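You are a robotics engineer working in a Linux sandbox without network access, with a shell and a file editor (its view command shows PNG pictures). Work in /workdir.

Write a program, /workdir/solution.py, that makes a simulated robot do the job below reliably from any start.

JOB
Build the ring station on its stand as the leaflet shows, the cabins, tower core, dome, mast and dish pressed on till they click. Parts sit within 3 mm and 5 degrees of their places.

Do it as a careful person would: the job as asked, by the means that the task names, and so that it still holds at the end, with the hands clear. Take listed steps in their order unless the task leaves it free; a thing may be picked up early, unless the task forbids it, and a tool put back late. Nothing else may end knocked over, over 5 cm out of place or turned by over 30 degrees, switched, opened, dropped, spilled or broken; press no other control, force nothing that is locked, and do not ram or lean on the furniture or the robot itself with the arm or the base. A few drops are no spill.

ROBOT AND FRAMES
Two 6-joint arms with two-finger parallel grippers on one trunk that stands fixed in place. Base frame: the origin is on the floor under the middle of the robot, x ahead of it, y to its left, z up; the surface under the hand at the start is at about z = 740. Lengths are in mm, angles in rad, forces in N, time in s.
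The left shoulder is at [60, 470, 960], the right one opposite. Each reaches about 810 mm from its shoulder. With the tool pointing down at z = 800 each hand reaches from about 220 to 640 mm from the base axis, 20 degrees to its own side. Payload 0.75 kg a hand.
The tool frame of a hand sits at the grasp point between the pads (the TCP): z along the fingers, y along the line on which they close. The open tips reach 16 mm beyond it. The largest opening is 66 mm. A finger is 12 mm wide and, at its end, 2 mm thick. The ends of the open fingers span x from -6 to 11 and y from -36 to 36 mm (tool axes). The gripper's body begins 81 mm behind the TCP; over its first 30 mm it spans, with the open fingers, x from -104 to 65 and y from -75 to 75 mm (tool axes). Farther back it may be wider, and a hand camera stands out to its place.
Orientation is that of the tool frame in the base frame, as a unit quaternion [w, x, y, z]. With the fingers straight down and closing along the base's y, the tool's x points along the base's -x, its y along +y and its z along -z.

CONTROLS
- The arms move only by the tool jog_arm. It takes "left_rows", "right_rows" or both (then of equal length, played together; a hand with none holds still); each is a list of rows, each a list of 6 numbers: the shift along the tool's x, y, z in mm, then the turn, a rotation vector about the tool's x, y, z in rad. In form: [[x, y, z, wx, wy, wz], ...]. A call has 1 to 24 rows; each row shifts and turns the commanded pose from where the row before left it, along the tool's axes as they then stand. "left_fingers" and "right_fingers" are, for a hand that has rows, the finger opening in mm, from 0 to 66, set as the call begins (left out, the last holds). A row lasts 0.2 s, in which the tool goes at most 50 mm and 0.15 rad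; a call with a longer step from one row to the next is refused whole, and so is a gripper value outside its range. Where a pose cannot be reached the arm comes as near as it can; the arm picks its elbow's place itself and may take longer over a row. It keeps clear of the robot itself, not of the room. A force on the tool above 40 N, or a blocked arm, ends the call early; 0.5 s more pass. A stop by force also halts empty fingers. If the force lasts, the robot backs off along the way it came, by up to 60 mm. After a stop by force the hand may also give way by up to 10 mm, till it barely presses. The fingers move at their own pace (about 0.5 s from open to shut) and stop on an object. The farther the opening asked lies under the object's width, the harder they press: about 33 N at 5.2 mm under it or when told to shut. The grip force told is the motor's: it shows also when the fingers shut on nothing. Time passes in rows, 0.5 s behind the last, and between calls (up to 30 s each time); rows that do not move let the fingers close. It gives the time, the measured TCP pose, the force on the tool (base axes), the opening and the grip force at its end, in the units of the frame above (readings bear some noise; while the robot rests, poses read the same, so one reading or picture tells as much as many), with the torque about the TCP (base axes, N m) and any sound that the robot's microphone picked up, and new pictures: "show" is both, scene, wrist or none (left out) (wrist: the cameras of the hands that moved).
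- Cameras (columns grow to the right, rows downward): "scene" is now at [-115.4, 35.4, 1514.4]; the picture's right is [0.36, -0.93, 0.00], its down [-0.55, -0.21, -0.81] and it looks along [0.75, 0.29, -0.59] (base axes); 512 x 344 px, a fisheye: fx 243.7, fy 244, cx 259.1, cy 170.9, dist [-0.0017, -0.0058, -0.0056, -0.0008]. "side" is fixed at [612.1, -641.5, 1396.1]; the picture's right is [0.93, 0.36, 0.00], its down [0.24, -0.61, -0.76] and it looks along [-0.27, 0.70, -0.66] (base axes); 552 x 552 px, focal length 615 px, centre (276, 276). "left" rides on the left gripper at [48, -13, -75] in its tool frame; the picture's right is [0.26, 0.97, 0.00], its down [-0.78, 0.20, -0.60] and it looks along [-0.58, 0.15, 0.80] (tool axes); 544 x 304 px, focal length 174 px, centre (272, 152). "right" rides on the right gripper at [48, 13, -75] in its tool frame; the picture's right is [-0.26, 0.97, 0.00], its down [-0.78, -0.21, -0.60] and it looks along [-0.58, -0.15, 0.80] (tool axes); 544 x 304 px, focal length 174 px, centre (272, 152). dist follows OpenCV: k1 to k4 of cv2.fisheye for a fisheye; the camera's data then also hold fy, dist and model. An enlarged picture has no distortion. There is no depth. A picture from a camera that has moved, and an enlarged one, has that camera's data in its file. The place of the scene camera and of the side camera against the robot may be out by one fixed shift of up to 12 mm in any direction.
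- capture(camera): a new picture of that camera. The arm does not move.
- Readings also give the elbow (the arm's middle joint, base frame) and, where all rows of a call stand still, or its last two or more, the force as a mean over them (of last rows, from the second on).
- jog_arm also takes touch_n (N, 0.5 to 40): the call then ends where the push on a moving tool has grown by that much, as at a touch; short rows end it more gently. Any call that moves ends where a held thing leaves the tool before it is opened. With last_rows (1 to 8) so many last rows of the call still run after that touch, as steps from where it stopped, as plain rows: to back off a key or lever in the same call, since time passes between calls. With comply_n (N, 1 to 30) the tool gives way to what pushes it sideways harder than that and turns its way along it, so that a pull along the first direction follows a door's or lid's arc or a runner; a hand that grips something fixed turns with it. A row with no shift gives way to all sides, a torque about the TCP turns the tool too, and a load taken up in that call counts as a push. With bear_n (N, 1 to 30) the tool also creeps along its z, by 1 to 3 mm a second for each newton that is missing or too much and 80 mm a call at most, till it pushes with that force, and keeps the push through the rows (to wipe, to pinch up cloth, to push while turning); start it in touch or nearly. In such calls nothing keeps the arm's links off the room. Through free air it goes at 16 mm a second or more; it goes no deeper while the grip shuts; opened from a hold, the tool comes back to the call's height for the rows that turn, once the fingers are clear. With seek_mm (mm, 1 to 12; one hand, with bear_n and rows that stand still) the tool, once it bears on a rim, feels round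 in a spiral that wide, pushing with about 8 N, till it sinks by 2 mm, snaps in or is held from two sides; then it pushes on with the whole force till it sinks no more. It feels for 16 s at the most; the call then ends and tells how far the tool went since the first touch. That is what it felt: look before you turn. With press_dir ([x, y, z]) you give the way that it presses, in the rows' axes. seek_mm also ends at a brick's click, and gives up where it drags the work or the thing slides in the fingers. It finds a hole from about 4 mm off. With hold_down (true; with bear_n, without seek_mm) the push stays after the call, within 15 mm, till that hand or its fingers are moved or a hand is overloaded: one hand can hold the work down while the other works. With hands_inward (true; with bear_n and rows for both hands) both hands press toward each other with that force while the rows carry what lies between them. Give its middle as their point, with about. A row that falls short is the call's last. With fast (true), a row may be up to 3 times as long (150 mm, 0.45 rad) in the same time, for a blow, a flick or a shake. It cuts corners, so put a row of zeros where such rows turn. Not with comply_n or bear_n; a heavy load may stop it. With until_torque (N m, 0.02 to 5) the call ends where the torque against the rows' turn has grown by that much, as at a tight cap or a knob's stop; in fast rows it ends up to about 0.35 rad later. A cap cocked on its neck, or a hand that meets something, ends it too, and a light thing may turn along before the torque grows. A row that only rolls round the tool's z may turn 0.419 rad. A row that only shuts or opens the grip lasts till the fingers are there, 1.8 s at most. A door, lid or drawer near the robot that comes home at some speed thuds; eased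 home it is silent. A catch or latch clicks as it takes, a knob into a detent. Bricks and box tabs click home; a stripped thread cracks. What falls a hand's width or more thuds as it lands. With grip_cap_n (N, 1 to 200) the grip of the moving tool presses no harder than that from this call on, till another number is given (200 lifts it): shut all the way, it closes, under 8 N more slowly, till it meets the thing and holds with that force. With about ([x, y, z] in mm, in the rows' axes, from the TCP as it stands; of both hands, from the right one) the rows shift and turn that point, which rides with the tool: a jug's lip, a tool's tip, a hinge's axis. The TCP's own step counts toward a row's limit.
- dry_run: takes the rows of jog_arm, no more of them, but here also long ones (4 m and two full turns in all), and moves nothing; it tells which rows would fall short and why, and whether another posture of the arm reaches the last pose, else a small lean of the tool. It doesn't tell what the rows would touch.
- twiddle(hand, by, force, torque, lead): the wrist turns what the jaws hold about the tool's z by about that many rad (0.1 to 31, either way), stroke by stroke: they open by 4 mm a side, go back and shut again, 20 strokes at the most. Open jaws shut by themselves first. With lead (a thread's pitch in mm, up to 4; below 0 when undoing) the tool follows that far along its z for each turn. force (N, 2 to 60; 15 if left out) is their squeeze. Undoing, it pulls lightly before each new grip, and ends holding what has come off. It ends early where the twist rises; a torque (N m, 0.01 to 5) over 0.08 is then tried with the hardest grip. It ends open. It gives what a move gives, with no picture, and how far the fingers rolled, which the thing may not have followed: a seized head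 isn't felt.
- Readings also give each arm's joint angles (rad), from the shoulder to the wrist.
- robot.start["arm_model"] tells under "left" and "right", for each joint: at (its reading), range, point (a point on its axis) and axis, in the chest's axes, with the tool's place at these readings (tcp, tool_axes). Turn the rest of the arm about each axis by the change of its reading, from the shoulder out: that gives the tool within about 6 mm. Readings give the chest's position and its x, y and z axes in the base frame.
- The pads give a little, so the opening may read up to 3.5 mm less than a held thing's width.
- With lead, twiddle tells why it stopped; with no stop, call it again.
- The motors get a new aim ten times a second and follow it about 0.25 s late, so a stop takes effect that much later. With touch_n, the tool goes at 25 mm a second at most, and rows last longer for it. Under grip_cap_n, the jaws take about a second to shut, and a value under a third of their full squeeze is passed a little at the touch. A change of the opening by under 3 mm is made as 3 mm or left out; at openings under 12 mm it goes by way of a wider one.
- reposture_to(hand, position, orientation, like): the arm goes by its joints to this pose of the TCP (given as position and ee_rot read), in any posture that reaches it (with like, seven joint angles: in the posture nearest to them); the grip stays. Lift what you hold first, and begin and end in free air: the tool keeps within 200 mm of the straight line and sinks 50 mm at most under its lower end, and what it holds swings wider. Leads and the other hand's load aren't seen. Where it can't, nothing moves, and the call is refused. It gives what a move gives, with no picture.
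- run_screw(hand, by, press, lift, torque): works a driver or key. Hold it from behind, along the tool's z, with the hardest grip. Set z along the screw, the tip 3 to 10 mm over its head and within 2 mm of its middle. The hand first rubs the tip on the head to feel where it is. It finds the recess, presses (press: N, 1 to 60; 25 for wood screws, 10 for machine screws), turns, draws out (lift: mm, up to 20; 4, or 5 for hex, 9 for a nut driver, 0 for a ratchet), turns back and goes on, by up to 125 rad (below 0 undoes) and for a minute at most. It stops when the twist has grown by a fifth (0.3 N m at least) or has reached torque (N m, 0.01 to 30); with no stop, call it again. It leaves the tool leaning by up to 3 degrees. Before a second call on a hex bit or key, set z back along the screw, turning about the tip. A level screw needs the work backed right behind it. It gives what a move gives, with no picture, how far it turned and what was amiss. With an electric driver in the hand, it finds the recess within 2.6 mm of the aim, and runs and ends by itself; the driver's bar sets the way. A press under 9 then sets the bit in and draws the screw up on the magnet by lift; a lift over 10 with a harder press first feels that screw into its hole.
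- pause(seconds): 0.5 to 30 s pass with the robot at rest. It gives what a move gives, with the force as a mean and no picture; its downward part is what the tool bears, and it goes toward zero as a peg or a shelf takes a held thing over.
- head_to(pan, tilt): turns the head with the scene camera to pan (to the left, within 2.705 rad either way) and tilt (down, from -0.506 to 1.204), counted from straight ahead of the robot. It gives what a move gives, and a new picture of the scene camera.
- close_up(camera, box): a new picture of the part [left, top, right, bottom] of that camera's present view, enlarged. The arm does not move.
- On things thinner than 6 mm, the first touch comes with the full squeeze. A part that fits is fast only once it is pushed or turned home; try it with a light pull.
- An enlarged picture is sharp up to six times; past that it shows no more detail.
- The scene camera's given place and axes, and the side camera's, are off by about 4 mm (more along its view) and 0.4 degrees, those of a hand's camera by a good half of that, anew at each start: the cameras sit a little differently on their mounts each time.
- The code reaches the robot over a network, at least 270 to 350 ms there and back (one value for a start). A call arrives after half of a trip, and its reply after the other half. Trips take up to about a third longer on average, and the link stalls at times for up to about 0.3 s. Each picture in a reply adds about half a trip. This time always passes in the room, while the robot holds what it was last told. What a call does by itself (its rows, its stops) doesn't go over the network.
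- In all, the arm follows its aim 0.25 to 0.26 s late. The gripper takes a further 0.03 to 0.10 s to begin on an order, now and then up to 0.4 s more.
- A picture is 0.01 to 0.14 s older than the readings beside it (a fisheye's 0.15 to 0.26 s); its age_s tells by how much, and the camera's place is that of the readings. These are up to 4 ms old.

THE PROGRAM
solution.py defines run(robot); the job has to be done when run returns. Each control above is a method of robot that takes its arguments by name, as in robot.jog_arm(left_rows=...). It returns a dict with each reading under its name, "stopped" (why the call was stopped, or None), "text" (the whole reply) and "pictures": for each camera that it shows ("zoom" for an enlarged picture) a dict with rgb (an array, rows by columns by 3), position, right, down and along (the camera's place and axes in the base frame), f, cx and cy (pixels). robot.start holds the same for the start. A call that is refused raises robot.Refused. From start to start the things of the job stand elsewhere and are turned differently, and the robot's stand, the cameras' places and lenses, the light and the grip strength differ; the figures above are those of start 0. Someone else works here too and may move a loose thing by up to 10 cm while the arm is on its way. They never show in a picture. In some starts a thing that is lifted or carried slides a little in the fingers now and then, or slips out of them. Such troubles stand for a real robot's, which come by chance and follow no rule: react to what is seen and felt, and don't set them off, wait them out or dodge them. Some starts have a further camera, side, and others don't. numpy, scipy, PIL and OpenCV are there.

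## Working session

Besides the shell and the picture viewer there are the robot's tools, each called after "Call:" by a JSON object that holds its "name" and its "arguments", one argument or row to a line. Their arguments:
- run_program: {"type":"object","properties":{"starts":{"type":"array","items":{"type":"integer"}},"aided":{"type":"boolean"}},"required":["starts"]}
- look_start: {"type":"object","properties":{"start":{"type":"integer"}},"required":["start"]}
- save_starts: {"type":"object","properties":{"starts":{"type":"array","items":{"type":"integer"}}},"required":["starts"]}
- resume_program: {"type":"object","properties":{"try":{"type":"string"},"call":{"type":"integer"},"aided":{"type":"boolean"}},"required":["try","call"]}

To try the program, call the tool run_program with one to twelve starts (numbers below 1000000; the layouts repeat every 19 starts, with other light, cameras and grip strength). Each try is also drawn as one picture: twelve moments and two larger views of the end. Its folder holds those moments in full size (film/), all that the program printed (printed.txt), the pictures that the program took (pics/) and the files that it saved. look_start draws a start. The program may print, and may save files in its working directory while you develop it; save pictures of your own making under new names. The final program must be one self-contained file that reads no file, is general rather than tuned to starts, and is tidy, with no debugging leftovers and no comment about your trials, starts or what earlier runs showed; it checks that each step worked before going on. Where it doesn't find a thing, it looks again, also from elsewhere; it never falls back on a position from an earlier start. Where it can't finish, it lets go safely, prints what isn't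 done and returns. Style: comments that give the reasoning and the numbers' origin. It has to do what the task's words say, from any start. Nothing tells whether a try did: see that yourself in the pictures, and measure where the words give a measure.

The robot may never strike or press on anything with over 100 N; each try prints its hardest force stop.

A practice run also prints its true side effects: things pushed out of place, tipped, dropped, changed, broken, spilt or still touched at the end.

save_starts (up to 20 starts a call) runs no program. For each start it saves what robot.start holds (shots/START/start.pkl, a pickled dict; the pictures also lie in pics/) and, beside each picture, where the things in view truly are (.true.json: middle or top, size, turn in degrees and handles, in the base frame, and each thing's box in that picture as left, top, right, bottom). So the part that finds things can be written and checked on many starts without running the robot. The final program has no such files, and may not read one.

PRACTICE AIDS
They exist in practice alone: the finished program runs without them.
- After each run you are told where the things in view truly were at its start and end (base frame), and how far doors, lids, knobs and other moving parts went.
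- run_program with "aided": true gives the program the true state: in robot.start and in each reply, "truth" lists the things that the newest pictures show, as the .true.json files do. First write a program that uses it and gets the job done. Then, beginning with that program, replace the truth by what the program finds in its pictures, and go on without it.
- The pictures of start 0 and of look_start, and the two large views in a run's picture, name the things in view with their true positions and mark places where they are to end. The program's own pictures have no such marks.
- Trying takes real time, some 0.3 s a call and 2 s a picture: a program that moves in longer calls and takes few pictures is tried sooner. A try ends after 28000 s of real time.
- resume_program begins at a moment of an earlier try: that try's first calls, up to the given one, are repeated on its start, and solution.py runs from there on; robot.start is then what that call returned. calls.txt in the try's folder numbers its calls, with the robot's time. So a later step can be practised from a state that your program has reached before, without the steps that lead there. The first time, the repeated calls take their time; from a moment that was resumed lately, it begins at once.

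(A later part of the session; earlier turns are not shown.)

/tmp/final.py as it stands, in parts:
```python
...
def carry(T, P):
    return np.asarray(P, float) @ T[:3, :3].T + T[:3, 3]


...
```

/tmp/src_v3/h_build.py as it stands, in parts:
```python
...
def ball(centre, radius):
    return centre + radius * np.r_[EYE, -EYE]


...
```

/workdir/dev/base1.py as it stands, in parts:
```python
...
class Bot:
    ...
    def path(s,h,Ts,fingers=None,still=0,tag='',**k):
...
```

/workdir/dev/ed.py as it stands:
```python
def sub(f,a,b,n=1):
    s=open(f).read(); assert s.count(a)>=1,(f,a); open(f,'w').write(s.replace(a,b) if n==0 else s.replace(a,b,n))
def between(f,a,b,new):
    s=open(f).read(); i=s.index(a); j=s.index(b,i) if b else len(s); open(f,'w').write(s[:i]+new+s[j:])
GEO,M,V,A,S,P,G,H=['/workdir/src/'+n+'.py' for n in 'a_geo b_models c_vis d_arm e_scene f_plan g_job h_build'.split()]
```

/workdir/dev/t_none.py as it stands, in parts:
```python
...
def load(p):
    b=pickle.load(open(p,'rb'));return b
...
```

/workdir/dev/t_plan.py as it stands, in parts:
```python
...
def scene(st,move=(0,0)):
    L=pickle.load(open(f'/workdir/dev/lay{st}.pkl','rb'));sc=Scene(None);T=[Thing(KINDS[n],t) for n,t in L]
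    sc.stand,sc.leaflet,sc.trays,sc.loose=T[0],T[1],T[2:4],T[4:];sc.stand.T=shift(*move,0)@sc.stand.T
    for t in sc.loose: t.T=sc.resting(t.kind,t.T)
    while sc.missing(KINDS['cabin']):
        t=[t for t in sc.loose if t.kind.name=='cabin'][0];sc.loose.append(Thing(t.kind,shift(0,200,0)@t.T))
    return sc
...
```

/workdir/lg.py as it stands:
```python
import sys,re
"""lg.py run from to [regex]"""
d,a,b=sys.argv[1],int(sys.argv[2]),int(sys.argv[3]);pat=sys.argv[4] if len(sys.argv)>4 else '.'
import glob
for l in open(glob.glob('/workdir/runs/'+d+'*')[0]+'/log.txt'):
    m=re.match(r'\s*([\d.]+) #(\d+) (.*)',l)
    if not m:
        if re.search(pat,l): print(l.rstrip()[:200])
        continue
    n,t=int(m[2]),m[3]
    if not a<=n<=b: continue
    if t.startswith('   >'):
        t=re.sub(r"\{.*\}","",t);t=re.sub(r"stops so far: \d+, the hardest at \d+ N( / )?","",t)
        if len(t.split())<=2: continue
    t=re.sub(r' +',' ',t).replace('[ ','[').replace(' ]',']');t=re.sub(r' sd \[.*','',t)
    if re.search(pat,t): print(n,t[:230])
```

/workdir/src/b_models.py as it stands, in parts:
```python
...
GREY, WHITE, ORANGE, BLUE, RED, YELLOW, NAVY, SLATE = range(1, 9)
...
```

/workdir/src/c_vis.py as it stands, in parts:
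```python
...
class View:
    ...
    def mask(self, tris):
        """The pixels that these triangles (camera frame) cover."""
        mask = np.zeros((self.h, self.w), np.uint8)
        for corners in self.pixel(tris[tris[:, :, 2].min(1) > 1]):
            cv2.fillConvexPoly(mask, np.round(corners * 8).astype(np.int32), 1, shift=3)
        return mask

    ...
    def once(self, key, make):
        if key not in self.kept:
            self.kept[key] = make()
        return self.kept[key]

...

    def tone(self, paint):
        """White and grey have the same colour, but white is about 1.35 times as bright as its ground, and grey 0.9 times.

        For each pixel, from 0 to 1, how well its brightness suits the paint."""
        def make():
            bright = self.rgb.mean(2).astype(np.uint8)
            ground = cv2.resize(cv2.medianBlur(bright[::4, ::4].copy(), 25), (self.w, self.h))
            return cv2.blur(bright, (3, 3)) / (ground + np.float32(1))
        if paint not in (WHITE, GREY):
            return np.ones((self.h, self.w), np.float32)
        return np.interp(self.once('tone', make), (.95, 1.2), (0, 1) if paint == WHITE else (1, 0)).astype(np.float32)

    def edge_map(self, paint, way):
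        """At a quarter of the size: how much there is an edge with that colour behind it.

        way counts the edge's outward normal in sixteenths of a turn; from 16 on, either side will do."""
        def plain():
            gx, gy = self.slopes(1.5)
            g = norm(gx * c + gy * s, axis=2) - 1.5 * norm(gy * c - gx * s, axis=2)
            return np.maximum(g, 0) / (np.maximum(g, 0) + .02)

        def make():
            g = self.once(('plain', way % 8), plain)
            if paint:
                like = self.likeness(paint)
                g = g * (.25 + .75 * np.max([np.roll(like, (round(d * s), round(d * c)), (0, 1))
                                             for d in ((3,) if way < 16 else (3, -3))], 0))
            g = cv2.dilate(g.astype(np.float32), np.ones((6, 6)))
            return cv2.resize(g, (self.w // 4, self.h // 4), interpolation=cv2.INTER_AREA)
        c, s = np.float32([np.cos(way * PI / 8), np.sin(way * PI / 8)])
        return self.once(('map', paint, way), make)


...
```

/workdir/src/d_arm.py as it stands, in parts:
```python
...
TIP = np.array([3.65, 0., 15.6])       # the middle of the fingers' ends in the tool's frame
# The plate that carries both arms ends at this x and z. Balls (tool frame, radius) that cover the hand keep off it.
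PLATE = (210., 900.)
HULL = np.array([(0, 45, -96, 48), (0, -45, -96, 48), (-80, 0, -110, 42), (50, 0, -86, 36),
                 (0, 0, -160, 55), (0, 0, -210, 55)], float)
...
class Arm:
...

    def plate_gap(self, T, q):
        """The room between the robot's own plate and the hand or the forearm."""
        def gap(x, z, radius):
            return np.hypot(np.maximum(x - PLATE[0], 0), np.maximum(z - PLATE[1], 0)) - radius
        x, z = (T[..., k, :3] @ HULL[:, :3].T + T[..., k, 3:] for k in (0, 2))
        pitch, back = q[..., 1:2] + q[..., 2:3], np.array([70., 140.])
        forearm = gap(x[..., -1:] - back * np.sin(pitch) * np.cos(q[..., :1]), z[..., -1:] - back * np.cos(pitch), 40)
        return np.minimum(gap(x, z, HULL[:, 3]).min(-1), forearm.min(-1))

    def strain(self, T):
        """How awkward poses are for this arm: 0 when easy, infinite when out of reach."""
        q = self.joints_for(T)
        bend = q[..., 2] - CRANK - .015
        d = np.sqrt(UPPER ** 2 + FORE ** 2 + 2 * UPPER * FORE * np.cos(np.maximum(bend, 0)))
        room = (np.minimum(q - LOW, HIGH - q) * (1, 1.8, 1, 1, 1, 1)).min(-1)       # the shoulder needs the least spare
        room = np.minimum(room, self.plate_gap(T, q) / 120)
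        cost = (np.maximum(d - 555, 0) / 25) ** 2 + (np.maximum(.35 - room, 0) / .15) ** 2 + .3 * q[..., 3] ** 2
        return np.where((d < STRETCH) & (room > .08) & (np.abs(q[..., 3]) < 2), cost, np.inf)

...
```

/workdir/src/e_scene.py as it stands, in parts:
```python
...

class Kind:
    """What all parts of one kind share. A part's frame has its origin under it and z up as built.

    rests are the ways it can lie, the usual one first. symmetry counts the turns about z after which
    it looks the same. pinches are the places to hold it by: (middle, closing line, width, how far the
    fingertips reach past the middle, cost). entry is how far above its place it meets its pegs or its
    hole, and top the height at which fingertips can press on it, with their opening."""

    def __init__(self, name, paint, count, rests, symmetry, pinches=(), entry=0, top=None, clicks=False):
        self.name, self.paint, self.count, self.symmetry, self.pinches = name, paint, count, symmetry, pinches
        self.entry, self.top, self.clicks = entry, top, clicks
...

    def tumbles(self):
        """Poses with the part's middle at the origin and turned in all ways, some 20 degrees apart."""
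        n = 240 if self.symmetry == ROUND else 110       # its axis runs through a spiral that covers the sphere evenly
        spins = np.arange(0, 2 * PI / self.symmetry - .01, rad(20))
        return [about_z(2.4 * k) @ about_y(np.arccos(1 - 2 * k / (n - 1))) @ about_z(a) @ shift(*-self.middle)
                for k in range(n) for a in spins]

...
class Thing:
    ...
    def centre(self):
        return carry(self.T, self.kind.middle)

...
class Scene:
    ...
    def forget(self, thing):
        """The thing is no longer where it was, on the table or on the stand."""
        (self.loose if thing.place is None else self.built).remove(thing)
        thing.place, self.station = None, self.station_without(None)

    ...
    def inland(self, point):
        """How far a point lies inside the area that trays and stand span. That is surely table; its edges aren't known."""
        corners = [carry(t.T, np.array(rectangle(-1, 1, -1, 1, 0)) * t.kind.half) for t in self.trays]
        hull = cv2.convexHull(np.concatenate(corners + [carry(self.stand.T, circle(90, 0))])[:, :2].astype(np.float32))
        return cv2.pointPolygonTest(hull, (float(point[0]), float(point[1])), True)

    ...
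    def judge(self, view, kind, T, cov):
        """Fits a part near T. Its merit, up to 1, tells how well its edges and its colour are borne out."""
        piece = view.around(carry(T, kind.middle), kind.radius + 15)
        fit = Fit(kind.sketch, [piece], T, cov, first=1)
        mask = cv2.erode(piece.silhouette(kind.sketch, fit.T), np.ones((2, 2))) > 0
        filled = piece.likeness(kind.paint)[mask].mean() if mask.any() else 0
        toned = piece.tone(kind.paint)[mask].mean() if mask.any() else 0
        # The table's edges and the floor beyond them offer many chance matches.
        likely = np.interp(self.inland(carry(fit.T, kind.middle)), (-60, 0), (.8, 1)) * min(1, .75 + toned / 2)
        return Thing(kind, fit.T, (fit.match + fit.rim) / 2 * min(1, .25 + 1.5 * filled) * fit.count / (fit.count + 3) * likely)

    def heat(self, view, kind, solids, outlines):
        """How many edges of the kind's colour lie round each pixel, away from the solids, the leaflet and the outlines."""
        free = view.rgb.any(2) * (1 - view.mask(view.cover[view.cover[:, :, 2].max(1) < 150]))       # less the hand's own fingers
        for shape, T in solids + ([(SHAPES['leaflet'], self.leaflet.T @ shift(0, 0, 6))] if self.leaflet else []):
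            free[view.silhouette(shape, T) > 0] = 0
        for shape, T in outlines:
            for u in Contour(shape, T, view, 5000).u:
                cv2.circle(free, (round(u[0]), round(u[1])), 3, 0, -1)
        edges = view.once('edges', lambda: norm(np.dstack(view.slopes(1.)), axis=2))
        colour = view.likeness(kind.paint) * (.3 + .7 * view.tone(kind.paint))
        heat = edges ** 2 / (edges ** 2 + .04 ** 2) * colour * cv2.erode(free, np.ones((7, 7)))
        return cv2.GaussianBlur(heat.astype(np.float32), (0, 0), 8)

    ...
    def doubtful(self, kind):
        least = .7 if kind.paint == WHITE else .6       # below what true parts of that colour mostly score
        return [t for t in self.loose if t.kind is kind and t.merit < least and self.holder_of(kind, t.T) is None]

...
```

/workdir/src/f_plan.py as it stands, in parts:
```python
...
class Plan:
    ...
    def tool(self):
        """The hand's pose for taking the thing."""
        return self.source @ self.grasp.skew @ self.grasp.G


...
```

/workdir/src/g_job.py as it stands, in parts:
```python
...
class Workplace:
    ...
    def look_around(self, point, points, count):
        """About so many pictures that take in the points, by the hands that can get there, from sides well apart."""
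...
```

```bash
cd /workdir/dev; python3 - <<'E'
import sys; sys.path.insert(0,'/workdir/dev')
from ed import *
between(V,'    def tone(self, paint):','    def edge_map(self, paint, way):','''    def brightness(self):
        """For each pixel, how many times as bright it is as the ground some 50 pixels round it."""
        def make():
            grey = self.rgb.mean(2).astype(np.uint8)
            ground = cv2.resize(cv2.medianBlur(grey[::4, ::4].copy(), 25), (self.w, self.h))
            return cv2.blur(grey, (3, 3)) / (ground + np.float32(1))
        return self.once('brightness', make)

''')
sub(S,"piece.tone(kind.paint)[mask]","kind.tone(piece)[mask]")
sub(S,"view.tone(kind.paint))","kind.tone(view))")
sub(S,'''    def tumbles(self):''','''    def tone(self, view):
        """For each pixel, from 0 to 1, how well its brightness suits. Dome and core have one colour and much the same
        outline, but the dome shows about 1.35 times as bright as the tray, and the core 0.9 times."""
        return np.interp(view.brightness(), (.95, 1.2), {'dome': (0, 1), 'core': (1, 0)}.get(self.name, (1, 1)))

    def tumbles(self):''')
sub(S,"least = .7 if kind.paint == WHITE else .6       # below what true parts of that colour mostly score","least = .7 if kind.name == 'dome' else .6       # a true dome scores more than that, and a chance match nearly so")
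E
grep -n "def edge_map" -B12 ../src/c_vis.py | head -30
(head -16 /tmp/runs.txt | xargs python3 t_sur2.py > /tmp/s1.txt 2>&1 &  tail -16 /tmp/runs.txt | xargs python3 t_sur2.py > /tmp/s2.txt 2>&1; wait); cat /tmp/s1.txt /tmp/s2.txt | grep -v -e arccos | grep -v -F '[] -> []'
```

```text
96-            (a, b), (a0, b0, da, db) = self.chroma(), TINTS[paint]
97-            return 1 / (1 + (((a - a0) / da) ** 2 + ((b - b0) / db) ** 2) ** 2)
98-        return self.once(('likeness', paint), make)
99-
100-    def brightness(self):
101-        """For each pixel, how many times as bright it is as the ground some 50 pixels round it."""
102-        def make():
103-            grey = self.rgb.mean(2).astype(np.uint8)
104-            ground = cv2.resize(cv2.medianBlur(grey[::4, ::4].copy(), 25), (self.w, self.h))
105-            return cv2.blur(grey, (3, 3)) / (ground + np.float32(1))
106-        return self.once('brightness', make)
107-
108:    def edge_map(self, paint, way):
042_start31 12 8+3s ['mas 0.55 d10 z-5 t-19 BAD'] -> ['mas 0.55 d11 z-5 t-19 BAD'] min 0.55
042_start35 16 14+2s ['dis 0.53 d5 z0 t180 BAD', 'seg 0.44 d1 z-0 t180 BAD'] -> ['dis 0.75 d3 z0 t180 BAD', 'seg 0.67 d5 z-0 t180 BAD'] min 0.52
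042_start36 17 12+5s ['dom 0.71 d13 z5 t100 BAD', 'cor 0.52 d17 z0 t0 BAD'] -> [] min 0.54
046_start39 1 11+7s [] -> ['dis 0.44 d3 z2 t52 BAD'] min 0.44
046_start45 7 10+5s ['mas 0.67 d2 z-5 t27 BAD'] -> ['mas 0.67 d3 z-5 t27 BAD'] min 0.55
046_start46 8 10+0s [] -> ['cab 0.91 d7 z1 t0 BAD', 'seg 0.68 d8 z-0 t0 BAD'] min 0.68
046_start50 12 8+4s ['mas 0.65 d4 z-5 t-19 BAD', 'cor 0.57 d19 z0 t0 BAD'] -> ['mas 0.65 d4 z-5 t-19 BAD'] min 0.63
048_start49 11 10+0s [] -> ['seg 0.74 d7 z-0 t0 BAD'] min 0.67
048_start55 17 8+6s ['dis 0.61 d3 z-2 t-50 BAD'] -> [] min 0.60
048_start59 2 11+0s ['seg 0.93 d2 z-0 t180 BAD'] -> ['seg 0.98 d1 z-0 t180 BAD'] min 0.62
048_start62 5 11+3s [] -> ['seg 0.89 d165 z5 tnan BAD'] min 0.62
048_start64 7 9+2s ['mas 0.67 d7 z-5 t27 BAD'] -> ['mas 0.67 d6 z-5 t27 BAD'] min 0.56
048_start69 12 10+3s ['mas 0.66 d4 z-5 t-19 BAD', 'cor 0.61 d56 z0 t0 BAD'] -> ['mas 0.66 d3 z-5 t-19 BAD'] min 0.53
048_start73 16 11+0s [] -> ['pan 0.64 d7 z-1 t-2 BAD', 'cor 0.61 d8 z0 t0 BAD'] min 0.61
```

```bash
cd /workdir/dev; python3 - <<'E'
import sys; sys.path.insert(0,'/workdir/dev')
from ed import *
between(S,'        toned = kind.tone(piece)','    def heat(self','''        merit = (fit.match + fit.rim) / 2 * min(1, .25 + 1.5 * filled) * fit.count / (fit.count + 3)
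        if kind.name in TONES and mask.any():       # the table's edges and the floor offer these many chance matches
            merit *= np.interp(self.inland(carry(fit.T, kind.middle)), (-60, 0), (.8, 1))
            merit *= min(1, .75 + kind.tone(piece)[mask].mean() / 2)
        return Thing(kind, fit.T, merit)

''')
between(S,'    def tone(self, view):','    def tumbles(self):','''    def tone(self, view):
        """For each pixel, from 0 to 1, how well its brightness suits."""
        return np.interp(view.brightness(), (.95, 1.2), TONES[self.name]) if self.name in TONES else 1

''')
sub(S,'''

class Kind:''','''# Dome and core have one colour and plain outlines, but the dome shows about 1.35 times as bright as the tray, and
# the core 0.9 times. These are how well a dark and a bright pixel suit each.
TONES = {'dome': (0, 1), 'core': (1, 0)}


class Kind:''')
E
sed -n 5,18p ../src/e_scene.py
(head -16 /tmp/runs.txt | xargs python3 t_sur2.py > /tmp/s1.txt 2>&1 &  tail -16 /tmp/runs.txt | xargs python3 t_sur2.py > /tmp/s2.txt 2>&1; wait); cat /tmp/s1.txt /tmp/s2.txt | grep -v -e arccos | grep -v -F '[] -> []'
```

```text
# ---------------------------------------------------------------------------------------------

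TABLE = 740.
TRAY_FLOOR = 5.
NEAR_TILES = [(x, y) for x in (350, 640) for y in (270, -60, -390)]
ALL_TILES = NEAR_TILES + [(x, y) for x in (350, 640) for y in (590, -710)] + [(870, 400), (870, -450)]
# Dome and core have one colour and plain outlines, but the dome shows about 1.35 times as bright as the tray, and
# the core 0.9 times. These are how well a dark and a bright pixel suit each.
TONES = {'dome': (0, 1), 'core': (1, 0)}


class Kind:
    """What all parts of one kind share. A part's frame has its origin under it and z up as built.

042_start31 12 8+3s ['mas 0.55 d10 z-5 t-19 BAD'] -> ['mas 0.55 d11 z-5 t-19 BAD'] min 0.55
042_start35 16 15+3s ['dis 0.53 d5 z0 t180 BAD', 'seg 0.55 d1 z-0 t180 BAD'] -> ['dis 0.75 d3 z0 t180 BAD', 'seg 0.83 d5 z-0 t180 BAD'] min 0.52
042_start36 17 13+6s ['dom 0.71 d13 z5 t100 BAD', 'cor 0.52 d17 z0 t0 BAD'] -> [] min 0.56
046_start39 1 10+7s [] -> ['dis 0.44 d3 z2 t52 BAD'] min 0.44
046_start45 7 10+4s ['mas 0.67 d2 z-5 t27 BAD'] -> ['mas 0.67 d3 z-5 t27 BAD'] min 0.56
046_start46 8 8+0s [] -> ['cab 0.91 d7 z1 t0 BAD', 'seg 0.85 d8 z-0 t0 BAD'] min 0.70
046_start50 12 9+4s ['mas 0.65 d4 z-5 t-19 BAD', 'cor 0.57 d19 z0 t0 BAD'] -> ['mas 0.65 d4 z-5 t-19 BAD'] min 0.63
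048_start49 11 8+0s [] -> ['seg 0.93 d7 z-0 t0 BAD'] min 0.67
048_start55 17 9+7s ['dis 0.65 d3 z-2 t-50 BAD'] -> [] min 0.60
048_start59 2 11+0s ['seg 0.93 d2 z-0 t180 BAD'] -> ['seg 0.98 d1 z-0 t180 BAD'] min 0.62
048_start64 7 9+2s ['mas 0.67 d7 z-5 t27 BAD'] -> ['mas 0.67 d6 z-5 t27 BAD'] min 0.57
048_start69 12 9+3s ['mas 0.66 d4 z-5 t-19 BAD', 'cor 0.61 d56 z0 t0 BAD'] -> ['mas 0.66 d3 z-5 t-19 BAD'] min 0.53
048_start73 16 8+0s [] -> ['pan 0.64 d7 z-1 t-2 BAD', 'cor 0.61 d8 z0 t0 BAD'] min 0.61
```

```bash
cd /workdir/dev; cat > t_short.py <<'E'
from dv import *
import devrun
from h_build import *
for f in sys.argv[1:]:
    b=pickle.load(open(f,'rb'));t=[t for t in b.scene.loose if t.kind.name=='dome'][0];b.scene.forget(t)
    def follow(arm,stops,pace=40,opening=None):
        print(arm.name,'follow')
        for q in stops:
            T=arm.tool(q);print('  ',q,T[:3,3],T[:3,2],'gap %.0f'%arm.plate_gap(T,q))
        arm.q=arm.aim=stops[-1]
    Arm.follow=follow;Arm.command=lambda a,q:None;Arm.look=lambda a,*k:print('look')
    p=np.r_[t.centre[:2],TABLE+35];b.look_around(p,ball(p,115),4)
E
python3 t_short.py ../runs/048_start55/ck677.pkl | head -60
```

```text
right follow
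   [ 0.76  0.17  1.93 -0.34  0.39 -0.95] [ 434.2  -141.34  942.34] [ 0.54  0.35 -0.76] gap 116
   [ 0.81  0.11  1.99 -0.35  0.45 -0.66] [ 402.85 -147.71  940.15] [ 0.51  0.33 -0.79] gap 92
   [ 0.85  0.05  2.06 -0.37  0.5  -0.37] [ 372.34 -156.96  937.14] [ 0.48  0.3  -0.82] gap 75
   [ 0.9  -0.01  2.13 -0.38  0.56 -0.08] [ 342.96 -168.93  933.72] [ 0.46  0.27 -0.85] gap 64
   [ 0.95 -0.07  2.2  -0.39  0.61  0.21] [ 314.96 -183.41  930.25] [ 0.43  0.23 -0.87] gap 58
   [ 1.   -0.14  2.27 -0.4   0.67  0.49] [ 288.58 -200.19  926.99] [ 0.41  0.2  -0.89] gap 46
   [ 1.04 -0.2   2.33 -0.4   0.73  0.78] [ 264.02 -218.99  924.14] [ 0.39  0.16 -0.91] gap 45
   [ 1.09 -0.27  2.39 -0.4   0.8   1.05] [ 241.46 -239.55  923.36] [ 0.38  0.12 -0.92] gap 47
   [ 1.14 -0.35  2.45 -0.4   0.88  1.32] [ 221.05 -261.58  924.75] [ 0.37  0.07 -0.93] gap 50
   [ 1.19 -0.42  2.5  -0.39  0.97  1.59] [ 202.9  -284.76  925.78] [ 0.36  0.03 -0.93] gap 53
   [ 1.23 -0.5   2.55 -0.39  1.06  1.86] [ 187.11 -308.79  926.62] [ 0.35 -0.02 -0.94] gap 55
   [ 1.28 -0.58  2.6  -0.39  1.15  2.13] [ 173.71 -333.36  927.48] [ 0.35 -0.06 -0.93] gap 57
   [ 1.33 -0.67  2.64 -0.39  1.24  2.4 ] [ 162.73 -358.13  928.48] [ 0.35 -0.11 -0.93] gap 58
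   [ 1.33 -0.67  2.64 -0.39  1.24  2.4 ] [ 162.73 -358.13  928.48] [ 0.35 -0.11 -0.93] gap 58
look
right follow
   [ 1.33 -0.67  2.64 -0.39  1.24  2.4 ] [ 162.73 -358.13  928.48] [ 0.35 -0.11 -0.93] gap 58
   [ 1.18 -0.69  2.65 -0.33  1.25  2.12] [ 166.48 -375.05  925.62] [ 0.29 -0.13 -0.95] gap 57
   [ 1.04 -0.72  2.66 -0.27  1.26  1.84] [ 167.68 -390.17  923.11] [ 0.22 -0.14 -0.96] gap 57
   [ 0.89 -0.75  2.67 -0.21  1.27  1.56] [ 167.   -403.2   921.74] [ 0.16 -0.14 -0.98] gap 59
   [ 0.75 -0.79  2.67 -0.15  1.29  1.28] [ 165.14 -414.01  922.82] [ 0.11 -0.11 -0.99] gap 64
   [ 0.61 -0.82  2.68 -0.09  1.3   1.01] [ 162.75 -422.64  922.88] [ 0.07 -0.08 -0.99] gap 68
   [ 0.46 -0.85  2.69 -0.03  1.3   0.73] [ 160.44 -429.27  922.06] [ 0.04 -0.03 -1.  ] gap 69
   [ 0.32 -0.88  2.7   0.03  1.31  0.45] [ 158.71 -434.22  922.53] [ 0.03  0.02 -1.  ] gap 69
   [ 0.17 -0.91  2.7   0.09  1.33  0.18] [ 157.98 -437.91  924.32] [ 0.03  0.08 -1.  ] gap 68
   [ 0.03 -0.94  2.71  0.15  1.34 -0.1 ] [ 158.49 -440.83  926.03] [ 0.05  0.13 -0.99] gap 67
   [-0.12 -0.97  2.72  0.21  1.34 -0.37] [ 160.38 -443.5   927.26] [ 0.09  0.18 -0.98] gap 66
   [-0.26 -0.99  2.74  0.27  1.34 -0.65] [ 163.62 -446.45  927.65] [ 0.14  0.21 -0.97] gap 65
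   [-0.4  -1.02  2.76  0.33  1.34 -0.93] [ 168.09 -450.16  926.89] [ 0.21  0.24 -0.95] gap 58
   [-0.4  -1.02  2.76  0.33  1.34 -0.93] [ 168.09 -450.16  926.89] [ 0.21  0.24 -0.95] gap 58
look
right follow
   [-0.4  -1.02  2.76  0.33  1.34 -0.93] [ 168.09 -450.16  926.89] [ 0.21  0.24 -0.95] gap 58
   [-0.31 -0.9   2.7   0.3   1.32 -0.66] [ 176.74 -449.03  930.  ] [ 0.13  0.24 -0.96] gap 65
   [-0.21 -0.77  2.65  0.27  1.3  -0.39] [ 188.05 -446.44  931.48] [ 0.05  0.24 -0.97] gap 66
   [-0.11 -0.65  2.58  0.24  1.28 -0.12] [ 201.51 -441.61  931.36] [-0.02  0.22 -0.98] gap 67
   [-0.02 -0.52  2.52  0.21  1.28  0.16] [ 216.45 -433.94  929.87] [-0.1   0.19 -0.98] gap 69
   [ 0.08 -0.4   2.44  0.18  1.28  0.44] [ 232.08 -422.98  927.41] [-0.16  0.14 -0.98] gap 72
   [ 0.18 -0.3   2.35  0.15  1.31  0.73] [ 247.51 -408.5   928.65] [-0.22  0.09 -0.97] gap 81
   [ 0.28 -0.2   2.25  0.12  1.37  1.01] [ 261.8  -390.49  933.36] [-0.26  0.03 -0.96] gap 93
   [ 0.37 -0.11  2.15  0.09  1.43  1.3 ] [ 274.06 -369.16  937.64] [-0.3  -0.05 -0.95] gap 104
   [ 0.37 -0.11  2.15  0.09  1.43  1.3 ] [ 274.06 -369.16  937.64] [-0.3  -0.05 -0.95] gap 104
look
right follow
   [ 0.37 -0.11  2.15  0.09  1.43  1.3 ] [ 274.06 -369.16  937.64] [-0.3  -0.05 -0.95] gap 104
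   [ 0.34 -0.16  2.21  0.09  1.37  1.  ] [ 268.76 -378.92  933.36] [-0.26 -0.02 -0.97] gap 97
   [ 0.31 -0.21  2.27  0.1   1.32  0.7 ] [ 263.06 -388.16  928.95] [-0.22  0.01 -0.98] gap 90
   [ 0.27 -0.27  2.33  0.1   1.27  0.41] [ 257.04 -396.87  924.87] [-0.18  0.03 -0.98] gap 83
   [ 0.24 -0.33  2.38  0.1   1.24  0.11] [ 250.76 -405.02  924.89] [-0.14  0.05 -0.99] gap 81
   [ 0.21 -0.39  2.43  0.11  1.21 -0.18] [ 244.31 -412.62  924.95] [-0.1   0.06 -0.99] gap 78
   [ 0.17 -0.46  2.48  0.11  1.18 -0.48] [ 237.77 -419.68  923.92] [-0.05  0.08 -1.  ] gap 74
   [ 0.14 -0.52  2.53  0.12  1.15 -0.77] [ 231.23 -426.22  921.8 ] [-0.01  0.09 -1.  ] gap 68
   [ 0.1  -0.58  2.58  0.12  1.12 -1.07] [ 224.75 -432.27  918.7 ] [ 0.04  0.1  -0.99] gap 63
   [ 0.07 -0.65  2.62  0.12  1.11 -1.36] [ 218.44 -437.87  918.76] [ 0.09  0.1  -0.99] gap 62
   [ 0.04 -0.73  2.66  0.13  1.1  -1.65] [ 212.38 -443.05  919.6 ] [ 0.13  0.1  -0.99] gap 60
   [ 0.   -0.8   2.69  0.13  1.1  -1.94] [ 206.65 -447.87  919.99] [ 0.18  0.1  -0.98] gap 57
   [ 0.   -0.8   2.69  0.13  1.1  -1.94] [ 206.65 -447.87  919.99] [ 0.18  0.1  -0.98] gap 57
look
```

```bash
cd /workdir/dev; python3 - <<'E'
import sys; sys.path.insert(0,'/workdir/dev')
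from ed import *
between(A,'    def plate_gap(self, T, q):','    def strain(self, T):','''    def body_gap(self, T, q):
        """The room that the hand and the forearm leave to the robot's own plate and to the shoulder."""
        def gap(a, b, radius):
            return np.hypot(np.maximum(a, 0), np.maximum(b, 0)) - radius
        x, y, z = (T[..., k, :3] @ HULL[:, :3].T + T[..., k, 3:] for k in range(3))
        pitch, back = q[..., 1:2] + q[..., 2:3], np.array([70., 140.])
        forearm = x[..., -1:] - back * np.sin(pitch) * np.cos(q[..., :1]), z[..., -1:] - back * np.cos(pitch)
        gaps = (gap(x - PLATE[0], z - PLATE[1], HULL[:, 3]), gap(forearm[0] - PLATE[0], forearm[1] - PLATE[1], 40),
                gap(np.hypot(x - self.shoulder[0], y - self.shoulder[1]) - TURRET[0], z - TURRET[1], HULL[:, 3]))
        return np.concatenate(gaps, -1).min(-1)

''')
sub(A,'''# The plate that carries both arms ends at this x and z. Balls (tool frame, radius) that cover the hand keep off it.
PLATE = (210., 900.)
''','''# The plate that carries both arms ends at this x and z, and the shoulder on it has this radius and top.
# Balls (tool frame, radius) that cover the hand keep off both.
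PLATE, TURRET = (210., 900.), (55., 1020.)
''')
for f in (A,G,H): sub(f,'plate_gap','body_gap',0)
E
grep -n "plate_gap" ../src/*.py; sed -i 's/plate_gap/body_gap/' t_short.py; python3 t_short.py ../runs/048_start55/ck677.pkl | awk 'NR%3==0' | head -20; cat ed.py
```

```text
   [ 0.77  0.13  1.96 -0.31  0.51 -0.67] [ 415.5  -161.28  938.92] [ 0.5   0.28 -0.82] gap 104
   [ 0.79  0.01  2.06 -0.25  0.84  0.21] [ 351.12 -224.26  927.11] [ 0.32  0.06 -0.94] gap 85
   [ 0.82 -0.11  2.18 -0.19  1.15  1.1 ] [ 278.19 -288.91  924.25] [ 0.1  -0.16 -0.98] gap 66
   [ 0.83 -0.17  2.26 -0.15  1.35  1.69] [ 227.9  -331.    926.05] [-0.05 -0.3  -0.95] gap 62
   [ 0.83 -0.17  2.26 -0.15  1.35  1.69] [ 227.9  -331.    926.05] [-0.05 -0.3  -0.95] gap 62
   [ 0.59 -0.21  2.28 -0.07  1.34  0.79] [ 242.57 -366.51  928.06] [-0.15 -0.2  -0.97] gap 76
   [ 0.34 -0.24  2.32  0.02  1.31 -0.11] [ 251.23 -400.67  923.01] [-0.21 -0.08 -0.97] gap 77
   [ 0.09 -0.29  2.33  0.1   1.34 -1.  ] [ 255.07 -433.43  933.1 ] [-0.21  0.06 -0.98] gap 85
   [-0.15 -0.33  2.36  0.18  1.32 -1.9 ] [ 254.99 -465.26  934.8 ] [-0.16  0.18 -0.97] gap 64
look
   [-0.15 -0.24  2.29  0.18  1.38 -1.9 ] [ 264.99 -465.48  936.83] [-0.23  0.19 -0.95] gap 82
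   [ 0.1   0.04  2.03  0.11  1.6  -1.02] [ 295.92 -425.66  938.28] [-0.49  0.03 -0.87] gap 125
   [ 0.35  0.34  1.78  0.03  1.8  -0.13] [ 317.19 -370.98  918.71] [-0.64 -0.23 -0.73] gap 129
right follow
   [ 0.7  -0.12  2.25 -0.15  1.44  0.03] [ 234.04 -363.27  923.34] [-0.19 -0.37 -0.91] gap 55
look
def sub(f,a,b,n=1):
    s=open(f).read(); assert s.count(a)>=1,(f,a); open(f,'w').write(s.replace(a,b) if n==0 else s.replace(a,b,n))
def between(f,a,b,new):
    s=open(f).read(); i=s.index(a); j=s.index(b,i) if b else len(s); open(f,'w').write(s[:i]+new+s[j:])
GEO,M,V,A,S,P,G,H=['/workdir/src/'+n+'.py' for n in 'a_geo b_models c_vis d_arm e_scene f_plan g_job h_build'.split()]
```

```bash
cd /workdir; for r in runs/04[2468]_* runs/047* ; do grep -h "TROUBLE" $r/log.txt | sed "s#^ *[0-9.]* #${r#runs/} #"; done; grep -l "out of reach" runs/04*/log.txt; grep -h "out of reach" runs/04*/log.txt | cut -c1-220 | head -20
```

```text
042_start32 #95 TROUBLE something keeps the hand from the segment
042_start32 #119 TROUBLE something keeps the hand from the segment
042_start32 #141 TROUBLE something keeps the hand from the segment
042_start32 #165 TROUBLE something keeps the hand from the segment
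042_start32 #188 TROUBLE something keeps the hand from the segment
042_start32 #212 TROUBLE something keeps the hand from the segment
042_start32 #236 TROUBLE something keeps the hand from the segment
042_start32 #257 TROUBLE something keeps the hand from the segment
042_start34 #89 TROUBLE the segment has moved
042_start35 #253 TROUBLE the segment is not where it was
042_start35 #270 TROUBLE no hand can take the segment
042_start35 #286 TROUBLE no hand can take the segment
042_start35 #302 TROUBLE no hand can take the segment
042_start35 #318 TROUBLE no hand can take the segment
042_start35 #334 TROUBLE no hand can take the segment
042_start35 #350 TROUBLE no hand can take the segment
042_start35 #366 TROUBLE no hand can take the segment
042_start36 #195 TROUBLE stopped in row 7 (left hand): the held thing left the tool; the commanded pose is now the measured one
042_start36 #195 TROUBLE the segment slipped out
042_start36 #347 TROUBLE the cabin has moved
042_start36 #704 TROUBLE the dome has moved
046_start39 #87 TROUBLE the segment has moved
046_start40 #215 TROUBLE the segment has moved
046_start40 #249 TROUBLE no hand can take the segment
046_start40 #282 TROUBLE no hand can take the segment
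046_start40 #315 TROUBLE no hand can take the segment
046_start40 #348 TROUBLE no hand can take the segment
046_start40 #381 TROUBLE no hand can take the segment
046_start40 #414 TROUBLE no hand can take the segment
046_start40 #447 TROUBLE no hand can take the segment
046_start40 #480 TROUBLE no hand can take the segment
046_start40 #513 TROUBLE no hand can take the segment
046_start41 #404 TROUBLE the cabin has slid in the fingers
046_start41 #607 TROUBLE the deck has moved
046_start41 #732 TROUBLE the mast was not caught
046_start41 #765 TROUBLE the mast was not caught
046_start41 #799 TROUBLE the mast was not caught
046_start41 #833 TROUBLE the mast was not caught
046_start42 #246 TROUBLE the segment has moved
046_start42 #688 TROUBLE the stand is not where it was
046_start42 #695 TROUBLE the stand is not where it was
046_start43 #132 TROUBLE the segment has moved
046_start43 #566 TROUBLE the core is not where it was
046_start43 #600 TROUBLE the core is not where it was
046_start43 #642 TROUBLE the core meets something above its place
046_start43 #895 TROUBLE the stand is not where it was
046_start43 #904 TROUBLE the stand is not where it was
046_start43 #913 TROUBLE the stand is not where it was
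046_start43 #922 TROUBLE the stand is not where it was
046_start45 #728 TROUBLE no hand can take the mast
046_start47 #134 TROUBLE the segment has moved
046_start48 #433 TROUBLE the cabin has slid in the fingers
046_start50 #516 TROUBLE the core is not where it was
046_start50 #587 TROUBLE the core meets something above its place
046_start50 #631 TROUBLE the core is not where it was
048_start49 #526 TROUBLE the cabin would not go on
048_start55 #384 TROUBLE something keeps the hand from the cabin
048_start55 #413 TROUBLE the cabin has moved
048_start55 #682 TROUBLE the right arm fell short
048_start55 #703 TROUBLE the right arm fell short
048_start60 #663 TROUBLE the mast was not caught
048_start62 #177 TROUBLE the segment has moved
048_start64 #177 TROUBLE the segment has moved
048_start64 #734 TROUBLE no hand can take the mast
048_start64 #766 TROUBLE the mast was not caught
runs/048_start55/log.txt
1163.5 #682    > jog_arm {'right_fingers': 66.0} right hand out of reach, approached as far as the arm can: row 4 (row 4: the arm would meet the robot's body; short by 6.0 mm and 0.052 rad)
1208.5 #703    > jog_arm {'right_fingers': 66.0} right hand out of reach, approached as far as the arm can: row 4 (row 4: the arm would meet the robot's body; short by 12.0 mm and 0.122 rad)
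```

```bash
cd /workdir; cat > solution.py <<'E'
import sys; sys.path[:0]=['/workdir/src','/workdir/dev']
import devrun
def run(robot): devrun.run(robot,most=12,resume='/workdir/runs/048_start64/ck784.pkl')
E
cd dev; python3 fake.py 3 3 2>&1 | tail -3
```

```text
Taking stock: something keeps the hand from the segment.
```

Call:
{"name": "resume_program", "arguments": {
  "try": "048_start64",
  "call": 784
}}

```text
start 64: the program ran to its end; ended at 1976 s after 414 calls; force stops 0; side effects: none; picture: runs/050_start64/film.png
truly, at the start (base frame, mm): station stand middle [497.0, -64.0, 773.0], turned 172.0 degrees; ring segment middle [714.0, 265.0, 745.0], turned 50.0 degrees; cabin middle [596.0, 112.0, 754.0], turned -90.0 degrees; ring segment middle [581.0, 256.0, 750.0], turned 21.0 degrees; cabin middle [505.0, 92.0, 754.0], turned -93.0 degrees; ring segment middle [484.0, 226.0, 750.0], turned -90.0 degrees; cabin middle [556.0, 175.0, 754.0], turned -131.0 degrees; ring segment middle [426.0, 226.0, 750.0], turned -90.0 degrees; cabin middle [404.0, 112.0, 754.0], turned -90.0 degrees; deck ring middle [541.0, -303.0, 750.0], turned -73.0 degrees; solar panel middle [596.0, -245.0, 785.0], turned -90.0 degrees; solar panel middle [596.0, -335.0, 785.0], turned -90.0 degrees; tower core middle [548.0, -232.0, 760.0], turned 22.0 degrees; dome middle [435.0, -210.0, 756.0], turned 72.0 degrees; mast middle [620.0, -182.0, 751.0], turned 130.0 degrees; radar dish middle [360.0, -266.0, 749.0], turned -156.0 degrees
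truly, at the end (base frame, mm): station stand middle [497.0, -63.0, 773.0], turned 173.0 degrees; ring segment middle [541.0, -121.0, 793.0], turned -142.0 degrees; cabin middle [417.0, -53.0, 807.0], turned 173.0 degrees; ring segment middle [453.0, -6.0, 793.0], turned 38.0 degrees; cabin middle [507.0, 16.0, 807.0], turned -98.0 degrees; ring segment middle [554.0, -19.0, 793.0], turned -52.0 degrees; cabin middle [576.0, -74.0, 807.0], turned -8.0 degrees; ring segment middle [439.0, -107.0, 793.0], turned 128.0 degrees; cabin middle [486.0, -143.0, 807.0], turned -97.0 degrees; deck ring middle [496.0, -63.0, 837.0], turned 20.0 degrees; solar panel middle [544.0, -71.0, 827.0], turned -7.0 degrees; solar panel middle [449.0, -57.0, 827.0], turned -7.0 degrees; tower core middle [497.0, -63.0, 820.0], turned 158.0 degrees; dome middle [497.0, -63.0, 854.0], turned -128.0 degrees; mast middle [497.0, -63.0, 877.0], turned 143.0 degrees; radar dish middle [497.0, -63.0, 900.0], turned -15.0 degrees
Taking stock: the mast is not where it was.
Taking stock: no hand can take the mast.
Taking stock: no hand can take the mast.
[]
```

```bash
cd /workdir; python3 lg.py 050_start64 784 1300 'TROUBLE|pick|inspect|fallen|checkpoint|drag|set down|gripped|scan' | cut -c1-200; ls runs | tail -3
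```

```text
784 == checkpoint mast 11 cpu 2
788 inspect mast match 0.04 n 333 [-0.26 -0.22 -0.15] tilt 67.7
803 fallen [] False
803 TROUBLE the mast is not where it was
819 == checkpoint mast 11 cpu 11
823 inspect mast match 0.81 n 379 [2.42 2.67 -0.49] tilt 96.1
828 dragged [-35.76 -17.92 0.] [-2.29 -2.33 -0.04 0.08 0.52 -0.63] [13.6 6.8 -4.8]
847 == checkpoint mast 11 cpu 17
851 inspect mast match 0.80 n 380 [0.98 2.92 -0.94] tilt 96.0
851 == checkpoint mast 11 cpu 19
851 fallen [] True
851 TROUBLE no hand can take the mast
869 == checkpoint mast 11 cpu 25
873 inspect mast match 0.80 n 382 [1.08 2.82 -0.9] tilt 96.0
873 == checkpoint mast 11 cpu 27
873 fallen [] True
873 TROUBLE no hand can take the mast
891 == checkpoint mast 11 cpu 33
895 inspect mast match 0.82 n 390 [-0.66 -0.03 -0.76] tilt 96.0
898 dragged [-44.75 -22.3 0.] [-3.14 -2.38 -0.52 0.12 0.56 -0.56] [12.8 7. -3.9]
917 == checkpoint mast 11 cpu 40
921 inspect mast match 0.81 n 380 [2.31 2.62 -0.63] tilt 96.1
924 dragged [-44.69 -22.42 0.] [-3.29 -2.85 -0.42 0.02 0.86 -0.6] [11.6 6.7 -4.7]
943 == checkpoint mast 11 cpu 46
947 inspect mast match 0.80 n 376 [1.58 2.79 -0.67] tilt 96.1
950 dragged [-44.63 -22.55 0.] [-2.69 -3.06 -0.27 -0.01 0.89 -0.79] [12.8 6.8 -4.2]
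969 == checkpoint mast 11 cpu 52
973 inspect mast match 0.82 n 378 [-0.14 0.05 -0.7] tilt 96.0
976 dragged [-44.58 -22.65 0.] [-2.68 -2.03 -0.42 -0.28 0.78 -0.69] [11.8 6.7 -5.4]
995 == checkpoint mast 11 cpu 57
999 inspect mast match 0.84 n 351 [0.26 0.37 -0.66] tilt 95.8
999 pick right mast cost 17.3 lean 19 width 9.6 skew [-1.32 0. 12.54] [628.55 -171.51 744.24] relay
1009 gripped 8.5
1021 set down mast [-0.16 -0.33 -0.06 -0.01 -0.1 -0.38]
1023 == checkpoint mast 11 cpu 61
1027 inspect mast match 0.80 n 398 [0.03 0.13 -1.53] tilt 96.0
1027 pick right mast cost 5.4 lean 28 width 9.6 skew [0. 0. 0.] [529.74 -317.82 746.9] 
1037 gripped 8.5
1063 == checkpoint dish 12 cpu 63
1067 inspect dish match 0.98 n 434 [1.82 -0.66 0.05] tilt 0.2
1067 pick right dish cost 0.6 lean 21 width 36 skew [0. 0. 0.] [349.18 -270.51 751.38] 
1074 gripped 34.3
1099 == checkpoint panel 13 cpu 65
1103 inspect panel match 0.89 n 464 [2.18 0.27 -0.88] tilt 4.6
1103 pick right panel cost 2.2 lean 8 width 3 skew [0. 0. 0.] [588.91 -339.59 807.09] 
1113 gripped 2.0
1139 == checkpoint panel 14 cpu 69
1143 inspect panel match 0.90 n 459 [-1.99 0.12 -0.93] tilt 3.2
1143 pick right panel cost 5.2 lean 52 width 32 skew [0. 0. 0.] [581.96 -249.05 813.56] 
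1152 gripped 30.9
048_start70
048_start73
050_start64
```

```bash
cd /workdir; cat > solution.py <<'E'
import sys; sys.path[:0]=['/workdir/src','/workdir/dev']
import devrun
def run(robot): devrun.run(robot,most=12)
E
```

```text
(no output)
```

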